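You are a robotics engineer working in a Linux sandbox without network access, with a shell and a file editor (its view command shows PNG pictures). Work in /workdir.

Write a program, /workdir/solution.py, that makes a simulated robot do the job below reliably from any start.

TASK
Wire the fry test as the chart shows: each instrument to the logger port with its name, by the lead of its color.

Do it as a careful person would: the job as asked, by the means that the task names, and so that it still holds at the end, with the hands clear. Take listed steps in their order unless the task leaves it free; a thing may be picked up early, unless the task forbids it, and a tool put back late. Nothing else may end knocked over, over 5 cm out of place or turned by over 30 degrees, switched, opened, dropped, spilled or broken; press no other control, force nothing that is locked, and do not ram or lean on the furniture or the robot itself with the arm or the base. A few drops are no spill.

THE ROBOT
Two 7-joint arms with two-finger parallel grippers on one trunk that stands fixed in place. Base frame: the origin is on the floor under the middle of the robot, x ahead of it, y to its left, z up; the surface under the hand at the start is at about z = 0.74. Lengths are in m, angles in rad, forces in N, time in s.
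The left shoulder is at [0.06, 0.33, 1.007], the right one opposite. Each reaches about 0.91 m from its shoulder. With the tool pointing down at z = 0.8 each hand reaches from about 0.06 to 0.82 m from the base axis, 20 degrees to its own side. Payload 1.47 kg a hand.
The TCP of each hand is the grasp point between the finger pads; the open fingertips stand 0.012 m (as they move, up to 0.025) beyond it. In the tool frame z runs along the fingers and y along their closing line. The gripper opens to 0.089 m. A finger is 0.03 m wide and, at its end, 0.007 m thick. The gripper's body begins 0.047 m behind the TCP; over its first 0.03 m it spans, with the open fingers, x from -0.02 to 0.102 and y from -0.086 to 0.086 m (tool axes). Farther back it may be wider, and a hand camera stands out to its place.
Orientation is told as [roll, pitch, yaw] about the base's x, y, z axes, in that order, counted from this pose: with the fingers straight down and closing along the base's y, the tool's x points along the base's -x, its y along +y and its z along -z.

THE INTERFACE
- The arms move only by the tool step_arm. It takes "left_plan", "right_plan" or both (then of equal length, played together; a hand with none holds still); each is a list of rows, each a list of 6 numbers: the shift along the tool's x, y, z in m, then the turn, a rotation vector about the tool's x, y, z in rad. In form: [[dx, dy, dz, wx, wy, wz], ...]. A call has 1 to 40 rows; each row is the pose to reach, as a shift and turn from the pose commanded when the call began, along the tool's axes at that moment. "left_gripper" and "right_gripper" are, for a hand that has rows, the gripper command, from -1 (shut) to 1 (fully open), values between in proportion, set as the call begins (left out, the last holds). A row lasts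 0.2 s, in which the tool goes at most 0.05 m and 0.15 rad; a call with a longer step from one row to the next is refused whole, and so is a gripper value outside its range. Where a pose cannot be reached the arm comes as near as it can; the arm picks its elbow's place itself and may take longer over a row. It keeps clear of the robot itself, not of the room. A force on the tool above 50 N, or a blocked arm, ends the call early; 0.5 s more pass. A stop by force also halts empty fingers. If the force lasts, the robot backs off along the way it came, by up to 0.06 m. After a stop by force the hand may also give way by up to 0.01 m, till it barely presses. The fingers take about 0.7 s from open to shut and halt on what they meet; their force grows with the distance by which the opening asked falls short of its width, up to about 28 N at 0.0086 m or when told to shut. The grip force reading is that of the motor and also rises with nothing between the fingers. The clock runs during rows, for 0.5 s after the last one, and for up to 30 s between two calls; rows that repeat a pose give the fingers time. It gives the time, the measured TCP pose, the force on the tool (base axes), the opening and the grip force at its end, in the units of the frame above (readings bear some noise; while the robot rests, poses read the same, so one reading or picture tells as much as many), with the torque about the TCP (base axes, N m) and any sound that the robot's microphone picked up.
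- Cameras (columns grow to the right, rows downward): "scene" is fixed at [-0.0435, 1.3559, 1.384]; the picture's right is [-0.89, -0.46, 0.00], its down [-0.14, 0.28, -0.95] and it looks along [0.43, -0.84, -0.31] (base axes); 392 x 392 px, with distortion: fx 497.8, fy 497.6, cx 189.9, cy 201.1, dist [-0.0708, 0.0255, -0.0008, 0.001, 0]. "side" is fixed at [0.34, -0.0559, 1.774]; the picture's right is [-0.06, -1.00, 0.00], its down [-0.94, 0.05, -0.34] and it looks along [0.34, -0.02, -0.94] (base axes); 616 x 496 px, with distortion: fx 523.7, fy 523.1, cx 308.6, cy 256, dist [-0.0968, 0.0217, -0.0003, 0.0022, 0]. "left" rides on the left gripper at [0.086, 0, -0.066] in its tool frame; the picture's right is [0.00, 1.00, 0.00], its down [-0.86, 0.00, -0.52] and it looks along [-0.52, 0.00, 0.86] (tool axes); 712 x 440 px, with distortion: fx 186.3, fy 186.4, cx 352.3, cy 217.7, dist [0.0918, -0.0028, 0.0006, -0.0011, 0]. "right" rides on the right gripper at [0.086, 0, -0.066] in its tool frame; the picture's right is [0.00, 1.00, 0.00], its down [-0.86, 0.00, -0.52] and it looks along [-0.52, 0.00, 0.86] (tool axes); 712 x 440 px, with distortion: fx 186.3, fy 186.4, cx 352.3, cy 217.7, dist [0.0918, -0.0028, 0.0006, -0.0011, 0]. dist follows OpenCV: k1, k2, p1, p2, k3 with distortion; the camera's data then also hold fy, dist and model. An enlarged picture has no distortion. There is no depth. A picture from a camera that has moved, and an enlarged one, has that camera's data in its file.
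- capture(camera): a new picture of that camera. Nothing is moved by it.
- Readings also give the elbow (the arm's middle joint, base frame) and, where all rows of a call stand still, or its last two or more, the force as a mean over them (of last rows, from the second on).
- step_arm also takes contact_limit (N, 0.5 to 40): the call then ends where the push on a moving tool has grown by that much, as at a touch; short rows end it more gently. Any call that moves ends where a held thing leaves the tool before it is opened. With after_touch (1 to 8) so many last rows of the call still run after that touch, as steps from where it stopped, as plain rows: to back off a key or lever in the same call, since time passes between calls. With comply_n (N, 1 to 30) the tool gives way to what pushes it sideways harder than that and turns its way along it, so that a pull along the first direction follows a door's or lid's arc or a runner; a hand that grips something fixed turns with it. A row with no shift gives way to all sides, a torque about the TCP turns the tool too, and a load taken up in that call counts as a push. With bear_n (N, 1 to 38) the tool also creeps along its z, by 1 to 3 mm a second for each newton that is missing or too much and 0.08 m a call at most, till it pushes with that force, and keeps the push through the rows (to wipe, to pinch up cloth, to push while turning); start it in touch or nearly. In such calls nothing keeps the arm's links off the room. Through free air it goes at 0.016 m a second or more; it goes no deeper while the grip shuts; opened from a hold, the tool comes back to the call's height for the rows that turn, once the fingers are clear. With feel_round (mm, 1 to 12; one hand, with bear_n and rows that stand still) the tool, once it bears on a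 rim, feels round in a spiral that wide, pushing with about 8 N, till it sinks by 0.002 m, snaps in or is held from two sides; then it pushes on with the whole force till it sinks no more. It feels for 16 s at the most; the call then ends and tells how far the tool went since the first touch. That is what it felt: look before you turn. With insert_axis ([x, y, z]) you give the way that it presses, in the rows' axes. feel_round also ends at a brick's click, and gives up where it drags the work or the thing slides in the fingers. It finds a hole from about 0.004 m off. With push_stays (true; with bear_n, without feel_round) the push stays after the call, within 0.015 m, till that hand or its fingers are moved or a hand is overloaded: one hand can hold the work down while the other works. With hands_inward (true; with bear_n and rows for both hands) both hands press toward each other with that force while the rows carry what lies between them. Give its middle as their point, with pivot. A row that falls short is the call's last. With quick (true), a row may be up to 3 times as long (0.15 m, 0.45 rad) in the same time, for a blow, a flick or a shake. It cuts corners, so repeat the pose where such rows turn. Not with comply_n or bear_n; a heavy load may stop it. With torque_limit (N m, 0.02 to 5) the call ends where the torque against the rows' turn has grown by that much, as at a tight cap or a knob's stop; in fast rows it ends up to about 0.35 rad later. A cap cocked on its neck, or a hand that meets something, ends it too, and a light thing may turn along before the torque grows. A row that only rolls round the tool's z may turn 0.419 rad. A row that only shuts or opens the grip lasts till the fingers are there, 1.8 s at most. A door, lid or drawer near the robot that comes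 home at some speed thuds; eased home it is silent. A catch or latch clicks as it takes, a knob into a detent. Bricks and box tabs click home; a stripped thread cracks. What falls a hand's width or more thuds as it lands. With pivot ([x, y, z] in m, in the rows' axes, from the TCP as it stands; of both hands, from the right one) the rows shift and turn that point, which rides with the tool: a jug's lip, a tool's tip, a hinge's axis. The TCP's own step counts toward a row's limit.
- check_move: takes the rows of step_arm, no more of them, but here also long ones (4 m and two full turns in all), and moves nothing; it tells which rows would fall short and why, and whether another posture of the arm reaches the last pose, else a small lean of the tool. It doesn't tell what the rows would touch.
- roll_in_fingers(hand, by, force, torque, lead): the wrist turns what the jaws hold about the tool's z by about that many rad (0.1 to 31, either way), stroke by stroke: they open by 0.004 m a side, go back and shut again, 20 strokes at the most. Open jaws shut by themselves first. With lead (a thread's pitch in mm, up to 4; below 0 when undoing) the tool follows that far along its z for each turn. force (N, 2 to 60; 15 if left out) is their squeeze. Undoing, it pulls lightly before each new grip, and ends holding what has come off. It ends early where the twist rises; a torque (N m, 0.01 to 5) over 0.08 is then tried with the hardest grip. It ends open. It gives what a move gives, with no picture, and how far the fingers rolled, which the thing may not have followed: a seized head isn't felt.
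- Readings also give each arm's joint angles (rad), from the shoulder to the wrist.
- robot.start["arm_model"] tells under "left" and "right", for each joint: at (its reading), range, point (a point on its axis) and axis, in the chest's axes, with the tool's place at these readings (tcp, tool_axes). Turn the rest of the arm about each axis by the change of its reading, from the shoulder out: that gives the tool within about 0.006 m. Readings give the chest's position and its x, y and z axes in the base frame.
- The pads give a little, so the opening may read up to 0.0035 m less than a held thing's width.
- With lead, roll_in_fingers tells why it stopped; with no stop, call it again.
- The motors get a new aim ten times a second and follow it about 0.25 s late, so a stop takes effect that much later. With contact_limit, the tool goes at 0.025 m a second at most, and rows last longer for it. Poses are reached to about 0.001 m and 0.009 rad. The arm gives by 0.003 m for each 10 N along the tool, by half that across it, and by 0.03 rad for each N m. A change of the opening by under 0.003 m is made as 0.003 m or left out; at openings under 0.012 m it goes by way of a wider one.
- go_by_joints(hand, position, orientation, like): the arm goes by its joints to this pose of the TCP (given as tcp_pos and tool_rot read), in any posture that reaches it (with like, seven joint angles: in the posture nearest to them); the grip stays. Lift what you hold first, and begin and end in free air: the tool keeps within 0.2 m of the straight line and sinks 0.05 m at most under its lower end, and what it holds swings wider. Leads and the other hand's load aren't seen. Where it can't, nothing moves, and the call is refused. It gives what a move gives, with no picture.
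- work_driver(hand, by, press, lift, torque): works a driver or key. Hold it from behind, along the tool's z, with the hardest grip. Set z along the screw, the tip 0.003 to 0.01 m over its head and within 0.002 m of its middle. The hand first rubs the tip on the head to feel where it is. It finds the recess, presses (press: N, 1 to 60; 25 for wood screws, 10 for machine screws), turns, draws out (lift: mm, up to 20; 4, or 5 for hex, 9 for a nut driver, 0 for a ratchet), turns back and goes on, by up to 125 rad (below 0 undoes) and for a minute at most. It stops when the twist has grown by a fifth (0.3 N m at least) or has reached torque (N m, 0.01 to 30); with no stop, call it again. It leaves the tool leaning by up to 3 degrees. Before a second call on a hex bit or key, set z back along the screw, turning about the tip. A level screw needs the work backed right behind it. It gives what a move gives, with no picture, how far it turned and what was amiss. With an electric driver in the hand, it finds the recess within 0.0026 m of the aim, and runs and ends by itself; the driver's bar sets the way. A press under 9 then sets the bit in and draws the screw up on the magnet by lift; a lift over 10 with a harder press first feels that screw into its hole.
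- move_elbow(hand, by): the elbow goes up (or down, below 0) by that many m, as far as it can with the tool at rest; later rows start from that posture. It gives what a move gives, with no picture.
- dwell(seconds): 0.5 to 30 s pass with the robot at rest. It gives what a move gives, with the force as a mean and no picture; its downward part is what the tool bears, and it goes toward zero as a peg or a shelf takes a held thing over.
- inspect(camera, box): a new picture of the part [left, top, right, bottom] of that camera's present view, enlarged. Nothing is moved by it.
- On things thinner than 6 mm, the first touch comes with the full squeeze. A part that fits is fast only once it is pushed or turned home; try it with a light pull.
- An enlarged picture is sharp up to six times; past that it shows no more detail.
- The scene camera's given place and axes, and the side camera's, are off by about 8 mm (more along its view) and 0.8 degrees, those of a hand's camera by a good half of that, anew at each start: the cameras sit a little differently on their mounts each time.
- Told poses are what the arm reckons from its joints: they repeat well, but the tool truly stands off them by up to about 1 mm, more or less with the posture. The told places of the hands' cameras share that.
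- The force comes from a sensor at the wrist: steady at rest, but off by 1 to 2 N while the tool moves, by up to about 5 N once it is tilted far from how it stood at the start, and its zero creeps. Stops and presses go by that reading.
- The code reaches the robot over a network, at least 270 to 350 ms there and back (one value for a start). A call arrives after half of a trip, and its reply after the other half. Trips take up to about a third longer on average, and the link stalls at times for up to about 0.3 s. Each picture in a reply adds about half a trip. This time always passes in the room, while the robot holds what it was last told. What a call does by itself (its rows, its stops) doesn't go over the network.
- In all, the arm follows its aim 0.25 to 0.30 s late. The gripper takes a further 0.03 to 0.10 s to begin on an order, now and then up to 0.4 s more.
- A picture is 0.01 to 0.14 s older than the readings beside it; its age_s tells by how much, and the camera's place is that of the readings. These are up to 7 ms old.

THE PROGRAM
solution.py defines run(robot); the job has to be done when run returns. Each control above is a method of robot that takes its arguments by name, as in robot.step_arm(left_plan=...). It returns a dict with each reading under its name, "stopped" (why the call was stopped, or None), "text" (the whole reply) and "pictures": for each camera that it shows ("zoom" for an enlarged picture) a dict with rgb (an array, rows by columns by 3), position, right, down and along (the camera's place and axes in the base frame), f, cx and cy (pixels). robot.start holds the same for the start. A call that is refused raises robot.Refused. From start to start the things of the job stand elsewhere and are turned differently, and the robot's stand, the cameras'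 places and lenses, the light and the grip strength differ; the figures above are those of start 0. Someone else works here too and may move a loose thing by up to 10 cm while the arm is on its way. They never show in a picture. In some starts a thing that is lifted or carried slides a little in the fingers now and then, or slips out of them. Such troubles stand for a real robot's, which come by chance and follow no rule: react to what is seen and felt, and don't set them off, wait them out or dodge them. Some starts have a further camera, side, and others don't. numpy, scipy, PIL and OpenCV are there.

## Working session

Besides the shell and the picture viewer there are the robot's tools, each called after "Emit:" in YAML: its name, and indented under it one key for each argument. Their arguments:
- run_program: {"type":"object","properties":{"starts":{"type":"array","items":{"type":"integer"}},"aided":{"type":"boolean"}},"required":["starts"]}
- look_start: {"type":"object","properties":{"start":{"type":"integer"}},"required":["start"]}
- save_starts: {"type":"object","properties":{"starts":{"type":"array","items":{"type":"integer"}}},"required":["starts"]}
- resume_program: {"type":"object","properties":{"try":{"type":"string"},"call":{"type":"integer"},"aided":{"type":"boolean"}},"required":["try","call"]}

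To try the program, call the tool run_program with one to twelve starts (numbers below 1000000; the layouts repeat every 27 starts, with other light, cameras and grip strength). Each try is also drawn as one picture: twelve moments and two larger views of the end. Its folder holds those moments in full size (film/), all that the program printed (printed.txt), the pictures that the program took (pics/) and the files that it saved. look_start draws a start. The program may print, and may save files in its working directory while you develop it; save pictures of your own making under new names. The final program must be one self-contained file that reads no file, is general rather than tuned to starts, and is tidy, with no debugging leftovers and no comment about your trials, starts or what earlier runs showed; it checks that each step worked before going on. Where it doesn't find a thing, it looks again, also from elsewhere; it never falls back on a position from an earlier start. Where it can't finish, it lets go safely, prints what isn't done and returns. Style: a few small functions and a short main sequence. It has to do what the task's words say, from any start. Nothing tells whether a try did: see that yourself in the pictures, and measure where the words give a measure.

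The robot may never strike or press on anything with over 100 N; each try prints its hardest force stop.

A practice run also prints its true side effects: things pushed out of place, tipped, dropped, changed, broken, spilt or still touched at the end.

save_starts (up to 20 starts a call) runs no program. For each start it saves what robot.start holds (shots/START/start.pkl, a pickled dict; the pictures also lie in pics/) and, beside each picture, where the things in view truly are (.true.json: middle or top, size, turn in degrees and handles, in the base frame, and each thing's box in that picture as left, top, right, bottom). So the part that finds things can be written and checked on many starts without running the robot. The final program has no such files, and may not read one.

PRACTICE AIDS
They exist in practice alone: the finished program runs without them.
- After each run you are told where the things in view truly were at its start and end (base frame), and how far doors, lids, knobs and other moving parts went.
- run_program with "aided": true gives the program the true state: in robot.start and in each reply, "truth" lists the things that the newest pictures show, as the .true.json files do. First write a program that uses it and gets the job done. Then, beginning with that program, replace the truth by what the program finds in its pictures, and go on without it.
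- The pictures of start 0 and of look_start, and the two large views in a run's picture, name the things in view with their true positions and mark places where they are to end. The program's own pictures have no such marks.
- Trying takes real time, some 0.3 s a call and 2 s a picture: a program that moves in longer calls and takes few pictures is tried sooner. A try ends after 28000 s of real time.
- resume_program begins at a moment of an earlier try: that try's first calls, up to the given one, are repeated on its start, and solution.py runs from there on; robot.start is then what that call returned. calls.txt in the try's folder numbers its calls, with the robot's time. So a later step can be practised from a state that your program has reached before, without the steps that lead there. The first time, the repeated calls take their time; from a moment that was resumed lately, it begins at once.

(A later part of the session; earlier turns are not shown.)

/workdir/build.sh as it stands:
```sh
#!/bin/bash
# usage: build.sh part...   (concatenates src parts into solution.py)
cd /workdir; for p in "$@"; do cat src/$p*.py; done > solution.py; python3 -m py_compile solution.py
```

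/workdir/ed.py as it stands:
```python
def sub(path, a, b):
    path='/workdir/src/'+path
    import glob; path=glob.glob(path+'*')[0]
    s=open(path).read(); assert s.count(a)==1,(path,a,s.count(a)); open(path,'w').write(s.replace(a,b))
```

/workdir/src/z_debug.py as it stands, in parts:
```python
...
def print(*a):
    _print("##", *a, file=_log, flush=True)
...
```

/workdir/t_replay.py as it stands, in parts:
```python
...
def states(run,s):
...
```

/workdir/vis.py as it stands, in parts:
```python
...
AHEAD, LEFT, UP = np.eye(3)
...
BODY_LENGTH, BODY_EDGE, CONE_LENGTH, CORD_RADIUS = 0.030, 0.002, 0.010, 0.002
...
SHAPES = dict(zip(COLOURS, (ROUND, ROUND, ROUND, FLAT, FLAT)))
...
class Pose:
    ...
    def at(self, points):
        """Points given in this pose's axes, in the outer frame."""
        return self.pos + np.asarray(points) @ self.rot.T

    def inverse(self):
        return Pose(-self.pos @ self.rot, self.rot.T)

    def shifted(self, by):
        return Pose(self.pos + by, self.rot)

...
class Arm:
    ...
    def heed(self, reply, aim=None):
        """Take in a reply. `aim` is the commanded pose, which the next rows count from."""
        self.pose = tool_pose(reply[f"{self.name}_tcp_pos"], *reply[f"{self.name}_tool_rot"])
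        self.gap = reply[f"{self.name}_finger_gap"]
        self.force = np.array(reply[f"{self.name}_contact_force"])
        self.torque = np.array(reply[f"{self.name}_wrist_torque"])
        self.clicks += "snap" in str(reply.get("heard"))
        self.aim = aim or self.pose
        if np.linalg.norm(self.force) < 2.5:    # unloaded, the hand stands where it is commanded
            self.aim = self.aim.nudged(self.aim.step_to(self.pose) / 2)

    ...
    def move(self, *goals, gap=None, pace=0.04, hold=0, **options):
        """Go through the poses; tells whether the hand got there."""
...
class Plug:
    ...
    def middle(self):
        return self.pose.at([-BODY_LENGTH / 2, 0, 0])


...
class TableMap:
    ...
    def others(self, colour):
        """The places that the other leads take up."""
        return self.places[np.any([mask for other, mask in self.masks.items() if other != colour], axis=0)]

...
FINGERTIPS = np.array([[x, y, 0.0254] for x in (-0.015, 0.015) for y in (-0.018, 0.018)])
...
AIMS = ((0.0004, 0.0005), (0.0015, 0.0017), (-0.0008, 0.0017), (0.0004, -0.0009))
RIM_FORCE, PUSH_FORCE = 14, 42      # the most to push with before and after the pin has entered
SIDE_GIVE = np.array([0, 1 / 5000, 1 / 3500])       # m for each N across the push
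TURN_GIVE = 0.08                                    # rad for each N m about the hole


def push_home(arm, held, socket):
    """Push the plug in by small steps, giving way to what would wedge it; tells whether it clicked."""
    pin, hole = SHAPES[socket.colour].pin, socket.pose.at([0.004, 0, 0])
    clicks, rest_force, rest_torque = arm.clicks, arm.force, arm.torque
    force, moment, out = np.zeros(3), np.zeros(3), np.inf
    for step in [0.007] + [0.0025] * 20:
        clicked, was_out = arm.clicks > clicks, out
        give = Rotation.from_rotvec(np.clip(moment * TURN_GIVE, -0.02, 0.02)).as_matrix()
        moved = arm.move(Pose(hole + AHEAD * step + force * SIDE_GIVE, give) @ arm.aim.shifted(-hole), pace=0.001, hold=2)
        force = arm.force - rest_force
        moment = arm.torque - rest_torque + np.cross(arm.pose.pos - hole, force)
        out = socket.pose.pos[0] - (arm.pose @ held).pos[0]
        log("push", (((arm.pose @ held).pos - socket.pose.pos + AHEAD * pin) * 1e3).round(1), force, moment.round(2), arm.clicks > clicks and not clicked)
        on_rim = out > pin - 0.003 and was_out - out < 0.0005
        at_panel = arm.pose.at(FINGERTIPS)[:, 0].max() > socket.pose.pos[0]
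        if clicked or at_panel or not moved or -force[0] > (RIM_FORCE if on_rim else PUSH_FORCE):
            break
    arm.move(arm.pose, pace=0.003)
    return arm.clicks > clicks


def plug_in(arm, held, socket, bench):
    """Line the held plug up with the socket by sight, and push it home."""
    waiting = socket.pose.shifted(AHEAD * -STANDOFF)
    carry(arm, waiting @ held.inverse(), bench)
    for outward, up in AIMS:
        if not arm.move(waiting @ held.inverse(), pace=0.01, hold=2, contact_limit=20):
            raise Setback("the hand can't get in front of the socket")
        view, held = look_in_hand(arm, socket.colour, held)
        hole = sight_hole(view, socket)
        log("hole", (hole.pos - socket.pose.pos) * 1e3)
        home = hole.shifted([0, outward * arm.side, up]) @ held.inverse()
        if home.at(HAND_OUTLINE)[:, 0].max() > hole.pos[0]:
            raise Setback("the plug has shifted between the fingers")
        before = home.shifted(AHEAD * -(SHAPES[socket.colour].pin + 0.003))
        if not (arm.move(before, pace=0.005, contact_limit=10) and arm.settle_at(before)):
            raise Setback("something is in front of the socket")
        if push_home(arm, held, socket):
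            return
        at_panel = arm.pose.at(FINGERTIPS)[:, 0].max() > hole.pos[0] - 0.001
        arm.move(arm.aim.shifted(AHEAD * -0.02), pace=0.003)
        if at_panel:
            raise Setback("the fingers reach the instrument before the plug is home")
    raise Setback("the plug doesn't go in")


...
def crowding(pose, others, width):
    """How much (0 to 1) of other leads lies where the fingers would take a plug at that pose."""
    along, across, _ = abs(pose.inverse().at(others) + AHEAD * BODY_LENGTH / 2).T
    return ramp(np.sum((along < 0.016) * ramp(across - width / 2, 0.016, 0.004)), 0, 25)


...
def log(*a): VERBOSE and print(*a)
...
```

```bash
cd /workdir && cat src/c_* src/e_* src/f_*
```

```text
# ------------------------------------------------------------------ sockets

@dataclass(eq=False)
class Socket:
    colour: str
    pose: Pose              # at the hole's mouth, x pointing in
    filled: bool = False
    setbacks: int = 0       # how often the work on its plug has failed
    shifts: int = 0         # how often its plug has been moved on the table


def centroid(contour):
    moments = cv2.moments(contour)
    return np.array([moments["m10"], moments["m01"]]) / moments["m00"]


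def pierced_patches(view, colour):
    """The contours of each patch of that colour that has a hole in it, and of the hole."""
    mask = colour_masks(view.rgb, 0.9 * np.median(view.rgb.max(axis=2)))[colour]
    contours, tree = cv2.findContours(mask.astype(np.uint8), cv2.RETR_CCOMP, cv2.CHAIN_APPROX_NONE)
    return [(contours[link[3]], hole) for hole, link in zip(contours, tree[0] if contours else ())
            if link[3] >= 0 and cv2.contourArea(hole) >= 8]


def find_holes(view):
    """(colour, pixel, rough place) of each socket in the view."""
    for colour in COLOURS:
        for patch, hole in pierced_patches(view, colour):
            pixel = centroid(hole)
            place = view.on_plane(pixel, UP * (TABLE_HEIGHT + SOCKET_HEIGHT), UP)[0]
            border = view.on_plane(patch[:, 0], place, AHEAD)[:, 1:]
            low, high = border.min(axis=0), border.max(axis=0)
            share = cv2.contourArea(hole) / cv2.contourArea(patch)
            solid = cv2.contourArea(patch) > 0.92 * cv2.contourArea(cv2.convexHull(patch))
            if (solid and 0.02 < share < 0.35 and np.all(abs((high - low) / PATCH_SIZE - 1) < 0.25)
                    and np.linalg.norm((low + high) / 2 - place[1:]) < 0.002):
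                yield colour, pixel, place


def sight_hole(view, socket):
    """Where a socket's hole is as this view has it; where it was known to be if it doesn't show."""
    known = socket.pose.pos
    for _, hole in pierced_patches(view, socket.colour):
        border = view.on_plane(hole[:, 0], known, AHEAD)
        place = view.on_plane(centroid(hole), known, AHEAD)[0]
        whole = abs(np.ptp(border, axis=0)[1:] - SHAPES[socket.colour].hole).max() < 0.002
        if whole and np.linalg.norm(place - known) < 0.003:
            return Pose(place, socket.pose.rot)
    return socket.pose


def group_holes(views):
    """The sightings (view, pixel, place) of each socket, the two best seen of each colour."""
    groups = {colour: [] for colour in COLOURS}
    for view in views:
        for colour, pixel, place in find_holes(view):
            same = [g for g in groups[colour] if np.linalg.norm(g[0][2] - place) < 0.04]
            if same:
                same[0].append((view, pixel, place))
            else:
                groups[colour].append([(view, pixel, place)])
    return [(colour, group) for colour in COLOURS
            for group in sorted(groups[colour], key=len)[-2:] if len(group) > 1]


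def adjust(groups, arms):
    """Solve for the sockets' places together with how each camera sits on its hand."""
    def misfit(unknowns):
        errors, places = unknowns[:12].reshape(2, 6), unknowns[12:].reshape(-1, 3)
        misses = [errors.ravel() / np.tile([0.004] * 3 + [0.007] * 3, 2)]
        for (_, group), place in zip(groups, places):
            for view, pixel, _ in group:
                camera = view.told.nudged(errors[arms.index(view.arm)])
                misses.append((view.project(place, camera) - pixel) / 0.7)
        return np.concatenate(misses)

    guess = np.r_[np.zeros(12), np.ravel([group[0][2] for _, group in groups])]
    best = least_squares(misfit, guess, loss="soft_l1", x_scale=0.001).x
    for arm, error in zip(arms, best[:12].reshape(2, 6)):
        arm.mount_error = error
    return best[12:].reshape(-1, 3)


class Bench:
    """The row of instruments on the table, as their sockets tell it."""

    def __init__(self, sockets):
        self.sockets = sorted(sockets, key=lambda socket: socket.pose.pos[1])
        x, y, z = np.array([socket.pose.pos for socket in sockets]).T
        self.front, self.top = np.median(x), np.median(z) - SOCKET_HEIGHT
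        self.left, self.right = y.max() + 0.03, y.min() - 0.135

    def hides(self, places, eye):
        """Which of these places the eye can't see for the instruments and the plugs in them."""
        ways = places - eye
        y = eye[1] + ways[..., 1] * (self.front - eye[0]) / np.maximum(ways[..., 0], 1e-6)
        hidden = ((places[..., 0] > self.front - 0.002) & (np.maximum(y, places[..., 1]) > self.right)
                  & (np.minimum(y, places[..., 1]) < self.left))
        passing = eye + ways * (self.top + SOCKET_HEIGHT - eye[2]) / ways[..., 2:]
        for socket in self.sockets:
            if socket.filled:
                hidden |= (passing[..., 0] > self.front - 0.045) & (abs(passing[..., 1] - socket.pose.pos[1]) < 0.014)
        return hidden

    def touches(self, points):
        x, y, z = points.T
        return bool(np.any((x > self.front - 0.002) & (y > self.right) & (y < self.left) & (z < self.top + 0.085)))


# ------------------------------------------------------------------ plugs

# Mixes of red, green and blue in which a lead is bright, and the table and the fingers are dark.
CONTRAST = dict(zip(COLOURS, np.float32([[0.1, 0.9, -1.2], [1.0, -1.1, 0], [-0.7, 1.1, -0.3],
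                                         [-0.3, 0, 1.0], [-0.6, 0, 1.0]])))
CELL = 0.002


@dataclass(eq=False)
class Plug:
    colour: str
    pose: Pose              # at the middle of the body's front face
    match: float = 0.0      # the share of its outline that the pictures bear out
    held: bool = False

    @property
    def middle(self):
        return self.pose.at([-BODY_LENGTH / 2, 0, 0])


def lying_at(middle, yaw, pitch=0.0):
    """The pose of a plug with that middle."""
    return Pose(middle, turned(0, pitch, yaw)).nudged([BODY_LENGTH / 2, 0, 0, 0, 0, 0])


def body_points(shape):
    """Points on the surface of a plug's body, a box with rounded edges."""
    ways = np.array([way for way in product((-1.0, 0.0, 1.0), repeat=3) if any(way)])
    half = np.array([BODY_LENGTH, shape.width, shape.height]) / 2
    corners = np.array(list(product((-1, 1), repeat=3))) * (half - BODY_EDGE) - [half[0], 0, 0]
    return (corners[:, None] + BODY_EDGE * ways / np.linalg.norm(ways, axis=1)[:, None]).reshape(-1, 3)


def outline(view, plug, count=60):
    """Points of the body that make its outline in the view, and the outward normals there."""
    points = body_points(SHAPES[plug.colour])
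    pixels = view.project(plug.pose.at(points))
    ring = cv2.convexHull(pixels.astype(np.float32), returnPoints=False).ravel()
    ring = np.r_[ring, ring[0]]
    sides = np.diff(pixels[ring], axis=0)
    ends = np.r_[0, np.cumsum(np.linalg.norm(sides, axis=1))]
    places = (np.arange(count) + 0.5) / count * ends[-1]
    sides = sides[np.searchsorted(ends, places) - 1]
    normals = np.c_[sides[:, 1], -sides[:, 0]] / np.linalg.norm(sides, axis=1)[:, None]
    points = np.array([np.interp(places, ends, column) for column in points[ring].T]).T
    cord = view.project(plug.pose.at(np.outer(np.linspace(-0.030, -0.050, 12), [1, 0, 0])))
    from_cord = np.linalg.norm(view.project(plug.pose.at(points))[:, None] - cord, axis=2).min(axis=1)
    bare = from_cord > 0.0045 * view.scale(plug.middle)
    if plug.held:           # the pads mirror the plug, which hides where its sides end
        bare &= (points[:, 0] < -0.027) | (normals[:, 1] > 0.9)
    return points[bare], normals[bare]


def find_edges(view, plug, reach):
    """For points of the outline: the pixel within reach (m) where the plug's colour ends, and how clearly."""
    points, normals = outline(view, plug)
    pixels, scale = view.project(plug.pose.at(points)), view.scale(plug.middle)
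    half = max(reach * scale, 2.0) + 1
    offsets = np.arange(-half, half + 0.25, 0.5)
    lines = pixels[:, None] + normals[:, None] * offsets[:, None]
    along = normals[:, None, ::-1] * [-1, 1] * 0.0003 * scale
    profile = sum(view.sample(lines + k * along) for k in (-1, 0, 1)) @ CONTRAST[plug.colour] / 3
    drop = -ndimage.gaussian_filter1d(profile, 2.0, axis=1, order=1, mode="nearest")
    peak = np.argmax(drop * np.exp(-0.5 * (offsets / half) ** 2), axis=1)
    near = np.clip(drop, 1e-6, None) ** 2 * (abs(offsets - offsets[peak, None]) <= 1.5)
    found = pixels + normals * (near @ offsets / near.sum(axis=1).clip(1e-20))[:, None]
    level = np.median(view.sample(pixels[None] - normals * 0.002 * scale) @ CONTRAST[plug.colour])
    clearness = np.clip(drop[np.arange(len(peak)), peak] / (0.04 * max(level, 20)), 0, 1)
    return points, normals / scale, found, clearness * view.shows(pixels)


def fit_plug(views, guess, spread, reach=0.004):
    """Move a plug's model till its outline lies on the pictures' edges.

    `spread` tells how far, as a shift and a turn about the middle, it is likely to be from the guess.
    """
    to_middle = np.array([BODY_LENGTH / 2, 0, 0, 0, 0, 0])
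    step, plug = np.zeros(6), guess

    def posed(step):
        return guess.pose.nudged(step - to_middle).nudged(to_middle)

    def misses(step):
        pose = posed(step)
        return np.concatenate([np.sum((view.project(pose.at(points)) - found) * normals, axis=1)
                               for view, (points, normals, found, _) in zip(views, edges)])

    def misfit(step):
        miss = misses(step) / np.maximum(reach / 4, 0.0002)
        return np.r_[weights * miss / np.sqrt(1 + miss ** 2), step / spread]

    for reach in reach * np.array([1, 0.7, 0.5, 0.3, 0.2, 0.15]):
        edges = [find_edges(view, plug, reach) for view in views]
        weights = np.concatenate([clearness for *_, clearness in edges])
        step = least_squares(misfit, step, x_scale=spread, max_nfev=12).x
        plug = replace(guess, pose=posed(step))
    close = abs(misses(step)) < max(0.0005, 1 / views[0].scale(plug.middle))
    plug.match = float(np.mean(close & (weights > 0.5)))
    return plug


def fit_lying(views, guess, reach):
    """The best fit of a loose plug: flat on the table, unless tilted or leaning on its pin fits clearly better."""
    def best(pose, spread):
        starts = (replace(guess, pose=pose.nudged([along, 0, 0, 0, 0, 0])) for along in (0, -0.006, 0.006))
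        return max((fit_plug(views, start, spread, reach) for start in starts), key=lambda plug: plug.match)

    flat = best(lying_at(guess.middle, guess.pose.yaw), [0.01, 0.01, 0.001, 0.04, 0.015, 0.3])
    poses = [guess.pose]
    if flat.match < 0.8:
        raised = views[-1].on_plane(views[-1].project(flat.middle), UP * (TABLE_HEIGHT + 0.017), UP)[0]
        poses += [lying_at(raised, flat.pose.yaw, 0.45)]
    tilted = max((best(pose, [0.01, 0.01, 0.006, 0.15, 0.12, 0.3]) for pose in poses), key=lambda plug: plug.match)
    return tilted if tilted.match > flat.match + 0.08 else flat


def right_way_round(view, plug):
    """The plug, turned end for end if the view shows the cord at its front."""
    back, front = view.sample(view.project(plug.pose.at([[[-0.041, 0, 0], [0.011, 0, 0]]])))[0] @ CONTRAST[plug.colour]
    body = view.sample(view.project(plug.middle[None, None]))[0, 0] @ CONTRAST[plug.colour]
    if front - back > 0.4 * body:
        return replace(plug, pose=plug.pose.nudged([-BODY_LENGTH, 0, 0, 0, 0, np.pi]))
    return plug


def plug_in_socket(view, socket):
    """The plug that the view shows in a socket, home or not; None if there is none."""
    spread = [0.005, 0.001, 0.001, 0.05, 0.05, 0.05]
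    plug = max((fit_plug([view], Plug(socket.colour, socket.pose.shifted(-out * AHEAD)), spread, 0.003)
                for out in (0, 0.005, 0.010)), key=lambda plug: plug.match)
    tip = plug.pose.at([SHAPES[socket.colour].pin, 0, 0]) - socket.pose.pos
    log("seat", socket.colour, fmt(socket.pose.step_to(plug.pose)), round(plug.match, 2))
    return plug if plug.match > 0.5 and tip[0] > 0 and np.linalg.norm(tip[1:]) < 0.004 else None


class TableMap:
    """The table from above, at the height of a lying plug, pieced together from several views."""

    def __init__(self, views, bench):
        xs = bench.front + np.arange(-0.32, 0.14, CELL)
        ys = np.arange(bench.right - 0.25, bench.left + 0.35, CELL)
        self.places = np.stack(np.meshgrid(xs, ys, [bench.top + 0.006], indexing="ij"), axis=-1)[:, :, 0]
        self.views, self.source = views, np.full(self.places.shape[:2], -1)
        rgb, nearest = np.zeros(self.places.shape, np.float32), np.full(self.source.shape, np.inf)
        for index, view in enumerate(views):
            pixels = view.project(self.places)
            distance = np.linalg.norm(self.places - view.camera.pos, axis=2)
            better = view.shows(pixels) & (distance < nearest) & ~bench.hides(self.places, view.camera.pos)
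            rgb[better], nearest[better], self.source[better] = view.sample(pixels)[better], distance[better], index
        wood = cv2.medianBlur(rgb.max(axis=2).clip(0, 255).astype(np.uint8), 41)
        self.masks = colour_masks(rgb, np.maximum(wood, 0.6 * np.median(wood[self.source >= 0])))
        self.edge = xs[np.argmax(self.masks["wood"].sum(axis=1) > 0.5 * self.masks["wood"].sum(axis=1).max())]
        self.masks = {colour: self.masks[colour] & (self.places[..., 0] > self.edge) for colour in COLOURS}

    def others(self, colour):
        """The places that the other leads take up."""
        return self.places[np.any([mask for other, mask in self.masks.items() if other != colour], axis=0)]

    def crossing(self, plug):
        """Where a plug's cord runs under another lead, and that lead's colour (None if it doesn't)."""
        parts, _ = ndimage.label(self.masks[plug.colour], np.ones((3, 3)))
        distance = np.linalg.norm(self.places - plug.middle, axis=2)
        own = (parts == parts.flat[np.where(parts > 0, distance, np.inf).argmin()])
        end = self.places.reshape(-1, 3)[np.where(own, distance, 0).argmax()]
        there = np.linalg.norm(self.places - end, axis=2) < 0.007
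        over = (colour for colour, mask in self.masks.items() if colour != plug.colour and np.any(mask & there))
        return end, next(over, None)

    def plugs(self, colour, count):
        """Up to so many plugs of that colour that lie loose."""
        mask = self.masks[colour].astype(np.float32)
        thick = ndimage.grey_opening(ndimage.grey_closing(mask, 3), 4)
        yaws = np.linspace(-np.pi, np.pi, 24, endpoint=False)
        scores = np.array([cv2.filter2D(thick, -1, body) + cv2.filter2D(mask, -1, cord)
                           for body, cord in (plug_template(SHAPES[colour], yaw) for yaw in yaws)])
        found = []
        while count and scores.max() > 0.45 and len(found) < count + 3:
            k, i, j = np.unravel_index(scores.argmax(), scores.shape)
            guess = Plug(colour, lying_at(self.places[i, j], yaws[k]))
            plug = fit_plug([self.views[self.source[i, j]]], guess, [0.01, 0.01, 0.001, 0.05, 0.05, 0.3])
            found.append((scores[k, i, j] + plug.match / 2, plug))
            scores[:, np.linalg.norm(self.places - self.places[i, j], axis=2) < 0.025] = 0
        return [plug for score, plug in sorted(found, key=lambda pair: -pair[0])[:count] if score > 0.7]


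def plug_template(shape, yaw):
    """Filters that answer to a plug's body with nothing round it, and to the cord at its back."""
    x, y = np.mgrid[-19:20, -19:20] * CELL
    along, across = x * np.cos(yaw) + y * np.sin(yaw), abs(y * np.cos(yaw) - x * np.sin(yaw))
    outside = np.maximum(abs(along) - BODY_LENGTH / 2, across - shape.width / 2)
    body, cord = outside < 0, (along < -0.020) & (along > -0.036) & (across < 0.003)
    around = (outside > 0.005) & (outside < 0.012) & ((along > 0) | (across > 0.008))
    return np.float32(0.8 * body / body.sum() - around / around.sum()), np.float32(0.2 * cord / cord.sum())


# ------------------------------------------------------------------ looking round

SURVEY_BOXES = ([100, 80, 380, 270], [330, 80, 610, 270])
# Views of the sockets: how far out along the row, then roll, pitch and yaw of the left hand.
SOCKET_VIEWS = ((0.9, 0, -0.45, 0), (0.75, 0, -0.1, 0), (0.75, -0.35, -0.3, 0),
                (0.55, 0.35, -0.3, 0), (0.35, 0, -0.3, 0.6), (0.1, 0, -0.45, 0))


def survey(arms, shift=(0, 0, 0)):
    """Pictures of the whole table from both hands."""
    for arm in arms:
        arm.move(arm.lookout.shifted(np.multiply(shift, [1, arm.side, 1])), gap=WIDE_OPEN, hold=1)
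    return [View(arm.picture(box), arm) for arm in arms for box in SURVEY_BOXES]


def view_sockets(arm, rough, distance):
    """Views of this arm's half of the row of sockets, from all sides."""
    end = arm.side * np.max(arm.side * rough[:, 1])
    for share, roll, pitch, yaw in SOCKET_VIEWS:
        target = np.median(rough, axis=0) * [1, 0, 1] + LEFT * share * end
        tool = tool_pose(target, roll * arm.side, pitch, yaw * arm.side)
        arm.move(tool.shifted(target - (tool @ HAND_CAMERA).at([0, 0, distance])), hold=1)
        yield arm.look_at(target, 2)
    arm.move(arm.lookout)


def find_bench(arms):
    """Find the sockets, and with them how the cameras sit and what they make of colours."""
    for arm in arms:
        arm.go_to_lookout()
    for arm in arms:
        arm.balance = colour_balance([arm.picture(box) for box in SURVEY_BOXES])
    views, groups = [], []
    for shift, distance in (((0, 0, 0), 0.19), ((0.05, 0.05, 0), 0.22), ((-0.04, 0.1, 0), 0.25)):
        views += survey(arms, shift)
        rough = np.array([place for view in views for _, _, place in find_holes(view)])
        for arm, other in (arms, arms[::-1]) if len(rough) else ():
            other.move(other.aside)
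            views += view_sockets(arm, rough, distance)
        groups = group_holes(views)
        if len(groups) == 2 * len(COLOURS):
            break
    if not groups:
        return None
    places = adjust(groups, arms)
    return Bench([Socket(colour, Pose(place, np.eye(3))) for (colour, _), place in zip(groups, places)])
```

```bash
cd /workdir && cat mkexp.py mkres.py src/z_* t_replay.py t_cases.py sm.py mkvis.sh; ls runs | tail -30
```

```text
# mkexp.py RUN START colour arm socket_y : push experiment from a moment with the plug held at the waiting pose
import sys,subprocess
run,s,col,arm,y=sys.argv[1:6]
subprocess.run(['python3','mkres.py',run,s])
open('src/y_resume.py','a').write(f'''
COL,ARM,SY={col!r},{arm!r},{y}
'''+'''
def push_x(arm, held, socket, mode):
    pin, hole = SHAPES[socket.colour].pin, socket.pose.at([0.004, 0, 0])
    clicks, rest_force, rest_torque, straight = arm.clicks, arm.force, arm.torque, arm.pose.rot
    force, moment, out, F = np.zeros(3), np.zeros(3), np.inf, []
    for step in [0.007] + [0.0025] * 20:
        clicked, was_out = arm.clicks > clicks, out
        turn = dict(none=np.zeros(3), give=np.clip(moment * TURN_GIVE, -0.02, 0.02)).get(mode, Rotation.from_matrix(straight @ arm.pose.rot.T).as_rotvec() * 0.8)
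        ff = UP * 0.0006 * (mode == "servoff" and step < .005)
        moved = arm.move(Pose(hole + AHEAD * step + force * SIDE_GIVE + ff, Rotation.from_rotvec(turn).as_matrix()) @ arm.aim.shifted(-hole), pace=0.001, hold=2)
        force = arm.force - rest_force
        out = socket.pose.pos[0] - (arm.pose @ held).pos[0]
        if not clicked: F.append(np.r_[force, (pin - out) * 1e3, np.degrees(Rotation.from_matrix(arm.pose.rot @ straight.T).as_rotvec())])
        on_rim = out > pin - 0.0012 and was_out - out < 0.0005
        at_panel = arm.pose.at(FINGERTIPS)[:, 0].max() > socket.pose.pos[0]
        if clicked or at_panel or not moved or -force[0] > (RIM_FORCE if on_rim else 38):
            break
    arm.move(arm.pose, pace=0.003)
    F = np.array(F); k = F[:, 0].argmin()
    return arm.clicks > clicks, F, k

def wire(arms, bench):
    arm = [a for a in arms if a.name == ARM][0]
    socket = min((s for s in bench.sockets if s.colour == COL), key=lambda s: abs(s.pose.pos[1] - SY))
    nominal = tool_pose([-GRIP_BEHIND, 0, GRIP_HEIGHT - SHAPES[COL].height / 2], pitch=GRIP_PITCH).inverse()
    held = nominal
    for off in ((0, 0, 0), (.0004, -.0004, 0), (-.0004, .0004, 0), (0, 0, .02), (0, 0, -.02)):
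        for mode in MODES:
            arm.move(socket.pose.shifted(AHEAD * -STANDOFF) @ held.inverse(), pace=0.01, hold=2)
            view, held = look_in_hand(arm, COL, held)
            hole = sight_hole(view, socket)
            home = hole.shifted([0, (AIMS[0][0] + off[0]) * arm.side, AIMS[0][1] + off[1]]).nudged([0, 0, 0, 0, off[2], 0]) @ held.inverse()
            before = home.shifted(AHEAD * -(SHAPES[COL].pin + 0.003))
            arm.move(before, pace=0.005); arm.settle_at(before)
            ok, F, k = push_x(arm, held, socket, mode)
            log("EXP", mode, off, ok, "peak", F[k].round(1), "end", F[-1, 3].round(1))
            if F[-1, 3] > 4:
                arm.set_gap(grip_gap(COL)); held = nominal
                out = 0 if ok else SHAPES[COL].pin - F[-1, 3] * 1e-3
                arm.settle_at(hole.shifted(AHEAD * -max(out, 0)) @ held.inverse()); arm.set_gap(0)
            arm.move(arm.aim.shifted(AHEAD * -0.035), pace=0.002, hold=2)
    for s in bench.sockets: s.filled = True
    arm.move = lambda *a, **k: None
MODES = '''+repr(sys.argv[6].split(','))+'\n')
subprocess.run('./build.sh a_ b_ c_ d_ e_ f_ g_ h_ i_ j_ y_ z_',shell=True)
# mkres.py RUN START emptySocketIdx... : dev hook for resumed runs (embeds the calibration)
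import sys,numpy as np
from rec import load
o,cal=load(sys.argv[1],sys.argv[2]); L=lambda a:np.array(a).tolist()
open('src/y_resume.py','w').write(f'''

def find_bench(arms):
    for a,e,b in zip(arms,{L(cal[2])},{L(cal[3])}):
        a.mount_error,a.balance=np.array(e),np.float32(b)
    bench=Bench([Socket(c,Pose(np.array(p),np.eye(3))) for c,p in zip({cal[0]},{L(cal[1])})])
    for i,s in enumerate(bench.sockets): s.filled = i not in {[int(a) for a in sys.argv[3:]]}
    return bench
''')


# ================================================================== development only
import pickle, time, traceback
np.set_printoptions(precision=4, suppress=True, linewidth=200)
_log = open("log.txt", "w"); _rec = open("rec.pkl", "wb"); _print = print
def print(*a):
    _print("##", *a, file=_log, flush=True)
def log(*a):
    _print("--", *a, file=_log, flush=True)
class Recorder:
    def __init__(s, robot):
        s.robot, s.start, s.Refused, s.n, s.truth = robot, robot.start, robot.Refused, 0, None
        if "left" not in robot.start.get("pictures", {}):
            s.start = dict(robot.start, pictures={c: robot.capture(camera=c)["pictures"][c] for c in ("left", "right")})
        pickle.dump(("start", {}, dict(s.start)), _rec)
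    def __getattr__(s, name):
        def call(**kw):
            s.n += 1
            try:
                r = getattr(s.robot, name)(**kw)
            except s.Refused as e:
                _print(s.n, name, "REFUSED", e, file=_log, flush=True); pickle.dump((name, kw, str(e)), _rec); raise
            if r.get("truth"): s.truth = r["truth"]
            pickle.dump((name, kw, dict(r)), _rec); _rec.flush()
            h = kw.get("hand") or kw.get("camera") or ("left" if "left_plan" in kw else "right")
            opts = {k: (len(v) if k.endswith("plan") else np.round(v, 2).tolist() if k != "hand" and k != "camera" else v) for k, v in kw.items() if k not in ("like", "box")}
            extra = {k: v for k, v in r.items() if not k.startswith(("time", "left_", "right_", "chest", "text", "pictures", "truth")) and v is not None and "allow" not in k}
            rd = [r.get(f"{h}_{k}") for k in ("tcp_pos", "tool_rot", "contact_force", "finger_gap")] if name not in ("inspect", "check_move", "capture") else []
            _print(s.n, r.get("time"), name, *[f"{k}={v}" for k, v in opts.items()], *rd, extra or "", file=_log, flush=True)
            return r
        return call
_find = find_bench
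def find_bench(arms):
    bench = _find(arms)
    pickle.dump(("cal", {}, ([s.colour for s in bench.sockets], np.array([s.pose.pos for s in bench.sockets]), [a.mount_error for a in arms], [a.balance for a in arms])), _rec)
    return bench
_run = run
def run(robot):
    global REC
    REC = Recorder(robot)
    try:
        _run(REC)
    except Exception:
        _print(traceback.format_exc(), file=_log, flush=True); _print(traceback.format_exc()[-600:])
def fmt(s): return np.r_[s[:3]*1e3,np.degrees(s[3:])].round(1)
# t_replay.py run... : planner's first choice on every recorded state, against what was done
import vis,sys,pickle,os,re,glob
from vis import *
from rec import load
from mos import arms_of,surveys
from multiprocessing import Pool
def states(run,s):
    f=f'/tmp/st_{run}_{s}.pkl'
    if os.path.exists(f): return pickle.load(open(f,'rb'))
    o,cal=load(run,s); arms=arms_of(cal); does=[];n=0
    for l in open(f'runs/{run}_start{s}/log.txt'):
        if l[0].isdigit(): n=int(l.split()[0])
        if l.startswith('-- DO'):
            v=[float(x) for x in re.findall(r'-?\d+\.\d*',l)]; does.append([n,l.split()[2],'park' in l,v[1],v[4],True])
        if l.startswith('##') and 'lead:' in l: does[-1][-1]=False
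    bench=Bench([Socket(c,Pose(p,np.eye(3))) for c,p in zip(cal[0],cal[1])]); out=[]
    for k,i in enumerate(surveys(o)[2:]):
        views=[View(o[i+j][2]['pictures']['zoom'],arms[o[i+j][1]['camera']]) for j in range(4)]
        table=TableMap(views,bench); jobs=open_jobs(table,bench); table.views=None
        d=[d for d in does if i<d[0]<i+30][:1]
        out.append(pickle.dumps((k,table,jobs,bench,d)))
        for _,c,park,y,gy,ok in d:
            j=min((j for j in jobs if j.plug.colour==c),key=lambda j:abs(j.plug.middle[1]-y))
            if park: j.socket.shifts+=1
            elif ok: j.socket.filled=True
            if not ok: j.socket.setbacks+=1
    pickle.dump(out,open(f,'wb')); return out
def work(a):
    res=[]
    for st in states(*a):
        k,table,jobs,bench,d=pickle.loads(st)
        if not jobs or not d: continue
        j=ranked_steps(jobs,table,bench)[0]; _,c,park,y,gy,ok=d[0]
        if j.plug.colour!=c or bool(j.place)!=park or abs(j.plug.middle[1]-y)>.01 or abs(j.goal.pos[1]-gy)>.013:
            res.append(f"{k}:{c[0]}{'p'*park}({y:.2f}>{gy:.2f})=>{j.plug.colour[0]}{'p'*bool(j.place)}({j.plug.middle[1]:.2f}>{j.goal.pos[1]:.2f})")
    return f'{a[0]} {a[1]}: '+' '.join(res)
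if __name__=='__main__':
    A=[(r,d.split('start')[1]) for r in sys.argv[1:] for d in sorted(glob.glob(f'runs/{r}_start*'))]
    with Pool(os.cpu_count()) as p:
        for l in p.map(work,A): print(l)
# replay recorded runs through vis.py and keep the in-hand cases
import vis,sys,pickle,glob,copy,types
from vis import *
from rec import load
from multiprocessing import Pool
class Fake:
    class Refused(Exception): pass
    def __init__(s,o): s.o=o; s.i=0; s.start=o[0][2]
    def __getattr__(s,name):
        def call(**kw):
            s.i+=1; n,k,r=s.o[s.i]; assert n==name,(s.i,n,name)
            if isinstance(r,str): raise s.Refused(r)
            return r
        return call
L0,P0=vis.look_in_hand,vis.push_home
def work(a):
    o,cal=load(*a); C=[]
    def look(arm,colour,held):
        view,h=L0(arm,colour,held); v=copy.copy(view); v.arm=None; v.rgb=v.rgb.astype(np.float16)
        C.append(dict(start=a[1],arm=arm.name,colour=colour,view=v,tool=arm.pose,held=held,used=h,first=not C or 'end' in C[-1] and C[-1]['ok'])); return view,h
    def push(arm,held,socket):
        ok=P0(arm,held,socket); v=copy.copy(C[-1]['view']); v.rgb=v.rgb.astype(np.float32)
        C[-1].update(end=arm.pose,ok=ok,socket=socket.pose,hole=sight_hole(v,socket),force=arm.force); return ok
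    vis.look_in_hand,vis.push_home=look,push
    try: vis.run(Fake(o))
    except Exception as e: print(a,repr(e)[:100])
    return C
if __name__=='__main__':
    A=[(sys.argv[1],d.split('start')[1]) for d in sorted(glob.glob(f'runs/{sys.argv[1]}_start*'))]
    with Pool(2) as p: C=sum(p.map(work,A),[])
    pickle.dump(C,open(f'/tmp/cases{sys.argv[1]}.pkl','wb')); print(len(C))
import sys,re,glob
for d in sorted(glob.glob(f'/workdir/runs/{sys.argv[1]}_start*'),key=lambda d:int(d.split('start')[1])):
    if len(sys.argv)>2 and d.split('start')[1] not in sys.argv[2:]: continue
    out=[];seats=[];fmax=0;tries=0;n=0
    for l in open(d+'/log.txt'):
        if l[0].isdigit(): n=int(l.split()[0])
        if l.startswith('-- DO'):
            w=l.split(); out.append([w[2][0]+('p' if 'park' in l else '')+('~' if float(w[-2]) else ''),0,0,'',n])
        elif l.startswith('-- hole'): out[-1][1]+=1
        elif l.startswith('-- push'):
            f=-float(re.findall(r'\[\s*([-\d.]+)',l)[1]); out[-1][2]=max(out[-1][2],f)
        elif l.startswith('##') and out: out[-1][3]+=f' <{out[-1][4]}: '+l[3:].strip().split('lead: ')[-1]+'>'
        elif l.startswith('-- seat'):
            v=re.findall(r'[-\d.]+',l[8:]); seats.append(f'{v[0]}' + (f'({v[-1]})' if float(v[-1])<.6 else ''))
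        elif 'Traceback' in l: out.append(['CRASH',0,0,'',n])
    print(d.split('start')[1]+':',' '.join(a+(f'x{t}' if t>1 else '')+(f'{f:.0f}' if f else '')+m for a,t,f,m,_ in out),'| seats',' '.join(seats[-10:]), f'({len(seats)})')
cd /workdir; cat src/[a-j]_*.py > vis.py
cat >> vis.py <<'F'
def log(*a): VERBOSE and print(*a)
VERBOSE = False
def fmt(s): return np.r_[s[:3]*1e3,np.degrees(s[3:])].round(1)
F
011_start5
011_start6
011_start7
012_start0
013_start0
014_start0
014_start14
014_start15
014_start17
014_start19
014_start20
014_start21
014_start22
014_start23
014_start24
014_start25
014_start26
015_start1007
015_start123456
015_start2045
015_start250001
015_start3312
015_start387654
015_start48211
015_start512345
015_start59023
015_start700003
015_start77777
015_start999331
016_start3312
```

```bash
cd /workdir && mkdir -p old/src4 && cp src/* old/src4/ && python3 mkexp.py 015 999331 green right -0.045 servoff,servo,give && grep -n -E "^(27[6-9]|28[0-6]) " runs/015_start999331/log.txt | cut -c1-200
```

```text
380:276 506.6 step_arm right_plan=3 [0.6263, -0.1128, 0.8141] [0.002, -0.305, -0.501] [-1.2, 0.0, -0.5] 0.0216 
381:277 508.1 step_arm right_plan=3 [0.6263, -0.1128, 0.814] [0.002, -0.305, -0.501] [-1.2, 0.2, -0.4] 0.0216 
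382:278 509.7 step_arm right_plan=3 [0.6256, -0.1122, 0.8137] [-0.009, -0.313, -0.489] [-1.1, 0.1, -0.4] 0.0216 
383:279 512.7 step_arm contact_limit=5 right_plan=10 [0.638, -0.1185, 0.7716] [0.002, -0.305, -0.492] [-1.3, 0.2, -0.2] 0.0216 
385:280 514.4 step_arm right_plan=3 right_gripper=-1.0 [0.6378, -0.1186, 0.7715] [0.0, -0.305, -0.492] [-1.3, 0.1, -0.3] 0.0132 
386:281 519.5 step_arm contact_limit=10 right_plan=6 [0.6361, -0.0454, 0.801] [-0.004, -0.297, -0.005] [-1.6, 0.0, -0.2] 0.0128 
387:282 521.2 step_arm contact_limit=20 right_plan=3 [0.6362, -0.0444, 0.8023] [-0.004, -0.296, 0.004] [-1.3, -0.1, -0.4] 0.0128 
388:283 None inspect camera=right {'5.07 times; it has an f, cx and cy of its own': ''}
392:284 524.3 step_arm contact_limit=10 right_plan=8 [0.6741, -0.0447, 0.8021] [-0.004, -0.296, 0.002] [-1.7, 0.5, -0.4] 0.0128 
393:285 525.8 step_arm right_plan=3 [0.6737, -0.0445, 0.8019] [-0.004, -0.296, 0.004] [-1.6, 0.4, -0.4] 0.0128 
394:286 528.7 step_arm right_plan=10 [0.6802, -0.0444, 0.8009] [-0.004, -0.296, 0.004] [-2.1, 0.0, -0.1] 0.0128 
```

Emit:
resume_program:
  try: "015_start999331"
  call: 282

```text
start 999331: the program ran to its end; ended at 1131 s after 304 calls; force stops 0; side effects: lead timer b is still touched; picture: runs/017_start999331/film.png
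truly, at the start (base frame, m): yellow lead middle [0.551, 0.343, 0.743]; yellow plug middle [0.659, 0.481, 0.746], turned -100.0 degrees; yellow plug middle [0.604, 0.176, 0.746], turned -100.0 degrees; red lead middle [0.591, 0.322, 0.743]; red plug middle [0.641, 0.434, 0.746], turned -88.0 degrees; red plug middle [0.648, 0.214, 0.746], turned -88.0 degrees; green lead middle [0.596, -0.114, 0.743]; green plug middle [0.644, 0.004, 0.746], turned -87.0 degrees; green plug middle [0.656, -0.226, 0.746], turned -87.0 degrees; white lead middle [0.562, -0.125, 0.743]; white plug middle [0.606, 0.049, 0.745], turned -78.0 degrees; white plug middle [0.672, -0.266, 0.745], turned -78.0 degrees; blue lead middle [0.478, -0.093, 0.708]; blue plug middle [0.564, 0.119, 0.747], turned -81.0 degrees; blue plug middle [0.585, -0.294, 0.747], turned -92.0 degrees
truly, at the end (base frame, m): yellow lead middle [0.592, 0.345, 0.749]; yellow plug middle [0.659, 0.481, 0.746], turned -100.0 degrees; yellow plug middle [0.703, 0.204, 0.776], turned -90.0 degrees; red lead middle [0.624, 0.266, 0.759]; red plug middle [0.639, 0.394, 0.746], turned -64.0 degrees; red plug middle [0.703, 0.162, 0.776], turned -90.0 degrees; green lead middle [0.608, 0.044, 0.766]; green plug middle [0.703, 0.12, 0.776], turned -91.0 degrees; green plug middle [0.668, -0.046, 0.776], turned -90.0 degrees; white lead middle [0.611, -0.083, 0.75]; white plug middle [0.7, 0.078, 0.776], turned -90.0 degrees; white plug middle [0.672, -0.262, 0.745], turned -103.0 degrees; blue lead middle [0.512, -0.105, 0.741]; blue plug middle [0.7, 0.036, 0.776], turned -90.0 degrees; blue plug middle [0.585, -0.295, 0.745], turned -95.0 degrees
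```

```bash
cd /workdir && grep -E "EXP|Trace|Error" runs/017_start999331/log.txt | cut -c1-170
```

```text
-- EXP servoff (0, 0, 0) True peak [-20.5  -2.8   2.   10.7  -0.    0.7  -0.2] end 13.8
-- EXP servo (0, 0, 0) True peak [-22.   -3.3   3.8  10.8  -0.1   0.3   0.1] end 14.5
-- EXP give (0, 0, 0) True peak [-18.7  -2.    3.6   9.1  -0.    1.5   0.1] end 13.0
-- EXP servoff (0.0004, -0.0004, 0) True peak [-20.8  -2.5   2.5   9.5   0.2   0.4  -0.2] end 13.9
-- EXP servo (0.0004, -0.0004, 0) True peak [-21.5  -2.4   4.1  10.4  -0.2   0.1   0.2] end 14.1
-- EXP give (0.0004, -0.0004, 0) True peak [-21.8  -2.7   4.7  10.   -0.3   1.5   0. ] end 14.3
-- EXP servoff (-0.0004, 0.0004, 0) True peak [-21.   -2.4   2.3  10.5   0.1   0.1   0.2] end 14.2
-- EXP servo (-0.0004, 0.0004, 0) True peak [-19.4  -3.2   4.1   9.6  -0.2   0.2   0.2] end 13.1
-- EXP give (-0.0004, 0.0004, 0) True peak [-21.6  -3.1   3.4   9.9  -0.1   1.8   0.7] end 14.0
-- EXP servoff (0, 0, 0.02) True peak [-17.7  -2.    1.5   8.6  -0.2   0.7   0.1] end 12.7
-- EXP servo (0, 0, 0.02) True peak [-32.8  -3.8   3.7  10.1   0.1   0.3   0.1] end 14.5
-- EXP give (0, 0, 0.02) True peak [-37.3  -3.7   4.3  11.   -0.8   2.8  -0. ] end 14.0
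-- EXP servoff (0, 0, -0.02) True peak [-19.7  -1.6   1.3   9.9   0.    0.4   0.2] end 13.9
-- EXP servo (0, 0, -0.02) True peak [-22.1  -3.5   4.1  10.1  -0.    0.3   0.1] end 14.0
-- EXP give (0, 0, -0.02) True peak [-21.3  -2.1   3.1  10.2  -0.4   1.4   0.3] end 14.2
```

```bash
cd /workdir && python3 - <<'E'
from ed import sub
s=open('src/h_insert.py').read()
a=s.index('RIM_FORCE, PUSH_FORCE'); b=s.index('def plug_in(')
s=s[:a]+'''RIM_FORCE, PUSH_FORCE = 14, 42      # the most to push with before and after the pin has entered
PUSH_STEPS = [AHEAD * 0.007] + [AHEAD * 0.0025 + UP * 0.0006] * 20      # rising, to make up for the sag
SIDE_GIVE = np.array([0, 1 / 5000, 1 / 3500])       # m for each N across the push


def push_home(arm, held, socket):
    """Push the plug in by small steps, keeping it straight and giving way sideways; tells whether it clicked."""
    pin, hole = SHAPES[socket.colour].pin, socket.pose.at([0.004, 0, 0])
    clicks, rest_force, straight = arm.clicks, arm.force, arm.pose.rot
    force, out = np.zeros(3), np.inf
    for step in PUSH_STEPS:
        clicked, was_out = arm.clicks > clicks, out
        bend = Rotation.from_matrix(arm.pose.rot @ straight.T).as_rotvec()
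        about_hole = Pose(hole + step + force * SIDE_GIVE, Rotation.from_rotvec(-0.8 * bend).as_matrix())
        moved = arm.move(about_hole @ arm.aim.shifted(-hole), pace=0.001, hold=2)
        force, out = arm.force - rest_force, socket.pose.pos[0] - (arm.pose @ held).pos[0]
        log("push", (((arm.pose @ held).pos - socket.pose.pos + AHEAD * pin) * 1e3).round(1), force, np.degrees(bend).round(1), arm.clicks > clicks and not clicked)
        on_rim = out > pin - 0.002 and was_out - out < 0.0005
        at_panel = arm.pose.at(FINGERTIPS)[:, 0].max() > socket.pose.pos[0]
        if clicked or at_panel or not moved or -force[0] > (RIM_FORCE if on_rim else PUSH_FORCE):
            break
    arm.move(arm.pose, pace=0.003)
    return arm.clicks > clicks


'''+s[b:]
open('src/h_insert.py','w').write(s)
sub('d_','''        self.torque = np.array(reply[f"{self.name}_wrist_torque"])\n''','')
E
sh mkvis.sh
cat > t_bur.py <<'E'
import vis,sys,pickle,glob
from vis import *
from t_replay import states
from multiprocessing import Pool
def work(a):
    res=[]
    for st in states(*a):
        k,table,jobs,bench,d=pickle.loads(st)
        if not jobs or not d: continue
        _,c,park,y,gy,ok=d[0]
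        js=[j for j in jobs if j.plug.colour==c]
        if not js: continue
        j=min(js,key=lambda j:abs(j.plug.middle[1]-y))
        o=table.others(c); w=SHAPES[c].width
        along,across,_=(j.plug.pose.inverse().at(o)+AHEAD*BODY_LENGTH/2).T
        n=int(np.sum((abs(along)<.015)&(abs(across)<w/2-.001)))
        res.append((n,a[0],a[1],k,c[0],'p'*park,ok,round(float(crowding(j.plug.pose,o,w)),2),round(j.plug.match,2)))
    return res
if __name__=='__main__':
    A=[(r,d.split('start')[1]) for r in sys.argv[1:] for d in sorted(glob.glob(f'runs/{r}_start*'))]
    with Pool(os.cpu_count() if 0 else 4) as p: R=sum(p.map(work,A),[])
    print(len(R))
    for r in sorted(R,reverse=True):
        if r[0]>0 or not r[6]: print(*r)
E
nproc; ls /tmp/st_* | wc -l; timeout 560 python3 t_bur.py 010 011 014 015
```

```text
2
10
524
26 015 3312 6 w  True 1.0 0.91
9 015 250001 9 y  False 1.0 0.94
8 015 250001 11 y  False 1.0 0.94
8 015 250001 7 y  False 1.0 0.94
8 015 1007 9 y  False 1.0 0.94
8 015 1007 4 w  True 1.0 0.84
7 015 250001 8 y  False 1.0 0.93
7 015 1007 8 y  False 1.0 0.93
7 015 1007 7 y  False 1.0 0.94
5 011 18 4 w  True 1.0 0.78
4 015 250001 4 w  True 1.0 0.73
0 015 3312 5 b  False 0.0 1.0
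0 014 0 10 r  False 0.27 1.0
0 010 9 6 w  False 0.0 0.49
0 010 18 8 w  False 0.18 1.0
0 010 18 6 w  False 0.44 0.39
0 010 18 4 w  False 1.0 0.61
0 010 12 4 w  False 1.0 0.89
```

```bash
cd /workdir && cat mos.py | head -60; python3 sm.py 015 1007 250001 3312
```

```text
from vis import *
from rec import load
import sys,re
class A: pass
def arms_of(cal):
    arms={}
    for i,n in enumerate(('left','right')):
        a=A(); a.mount_error=cal[2][i]; a.balance=cal[3][i]; arms[n]=a
    return arms
def surveys(o):
    i=0; out=[]
    while i<len(o)-3:
        if all(o[i+k][0]=='inspect' for k in range(4)) and o[i][1]['camera']!=o[i+3][1]['camera']: out.append(i); i+=4
        else: i+=1
    return out
def mosaic(views,res=.0015,yr=(.52,-.52),xr=(.75,.45)):
    xs=np.arange(xr[0],xr[1],-res); ys=np.arange(yr[0],yr[1],-res)
    P=np.stack([*np.meshgrid(xs,ys,indexing='ij'),np.full((len(xs),len(ys)),.746)],-1)
    out=np.zeros(P.shape,np.float32); best=np.full(P.shape[:2],9.)
    for v in views:
        px=v.project(P); h,w=v.rgb.shape[:2]
        d=np.linalg.norm(P-v.camera.pos,axis=-1)
        ok=(px[...,0]>1)&(px[...,0]<w-2)&(px[...,1]>1)&(px[...,1]<h-2)&(d<best)
        out[ok]=v.sample(px)[ok]; best[ok]=d[ok]
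    return out
if __name__=='__main__':
    # mos.py run side(L/R/A) start:a-b ...
    T=[]; side=sys.argv[2]
    for spec in sys.argv[3:]:
        s,rng=spec.split(':'); a,b=map(int,(rng.split('-')*2)[:2])
        o,cal=load(sys.argv[1],s); arms=arms_of(cal); y0=np.sort(cal[1][:,1])[5]
        does={};n=0
        for l in open(f'runs/{sys.argv[1]}_start{s}/log.txt'):
            if l[0].isdigit(): n=int(l.split()[0])
            if l.startswith('-- DO'): does[n]=l.split()[2][0]+('p' if 'park' in l else '')
        for k,i in list(enumerate(surveys(o)[2:]))[a:b+1]:
            yr=dict(L=(y0+.45,y0-.07),R=(y0+.06,y0-.46),A=(y0+.48,y0-.56))[side]
            m=np.clip(mosaic([View(o[i+j][2]['pictures']['zoom'],arms[o[i+j][1]['camera']]) for j in range(4)],yr=yr),0,255).astype(np.uint8)[:,:,::-1].copy()
            nxt=[v for n,v in does.items() if i<n<i+14]
            cv2.putText(m,f"{s}.{k} @{i} {nxt[0] if nxt else ''}",(4,m.shape[0]-6),0,.5,(0,255,255),1); m[:,-1]=0; T.append(m)
    c=2 if side=='A' else 4
    while len(T)%c: T.append(T[0]*0)
    cv2.imwrite('v/a.png',np.vstack([np.hstack(T[i:i+c]) for i in range(0,len(T),c)]))
1007: yp r19 gp b14 wx223 g20 rp y <272: something is in the fingers' way> y <292: something is in the fingers' way> y <311: something is in the fingers' way> r28 y16 y23 g21 wp b24 w12 | seats 0.4 -0.5 -0.1 -0.5 -0.4 0.2 0.6 0.8 0.3 0.9 (10)
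3312: y20 r16 r17 y13 gp b37 <212: the fingers reach the instrument before the plug is home> wx427 g17 g18 w16 b17 <424: Not done: 1 of the blue lead's two plugs not plugged in.> | seats -4.8(0.24) -4.8(0.2) -4.6(0.22) -4.5(0.24) -5.(0.22) -4.6(0.22) -4.9(0.2) -4.8(0.2) -4.7(0.22) -4.8(0.19) (21)
250001: yp r19 gp b18 w22 g26 rp y <262: something is in the fingers' way> y <281: something is in the fingers' way> y <300: something is in the fingers' way> g26 y <360: something is in the fingers' way> r20 yp y15 y28 wp b22 w34 | seats -0. 0.1 0.5 -0.2 0.1 0.6 0.7 0.6 0.7 1.2 (10)
```

```bash
cd /workdir && python3 mos.py 015 L 1007:0-2 1007:6-10 && cp v/a.png v/b.png && python3 mos.py 015 R 3312:4-11 && python3 -c "
import cv2,numpy as np
cv2.imwrite('v/a.png',np.vstack([cv2.imread('v/b.png'),cv2.imread('v/a.png')]))"
```

```text
(no output)
```

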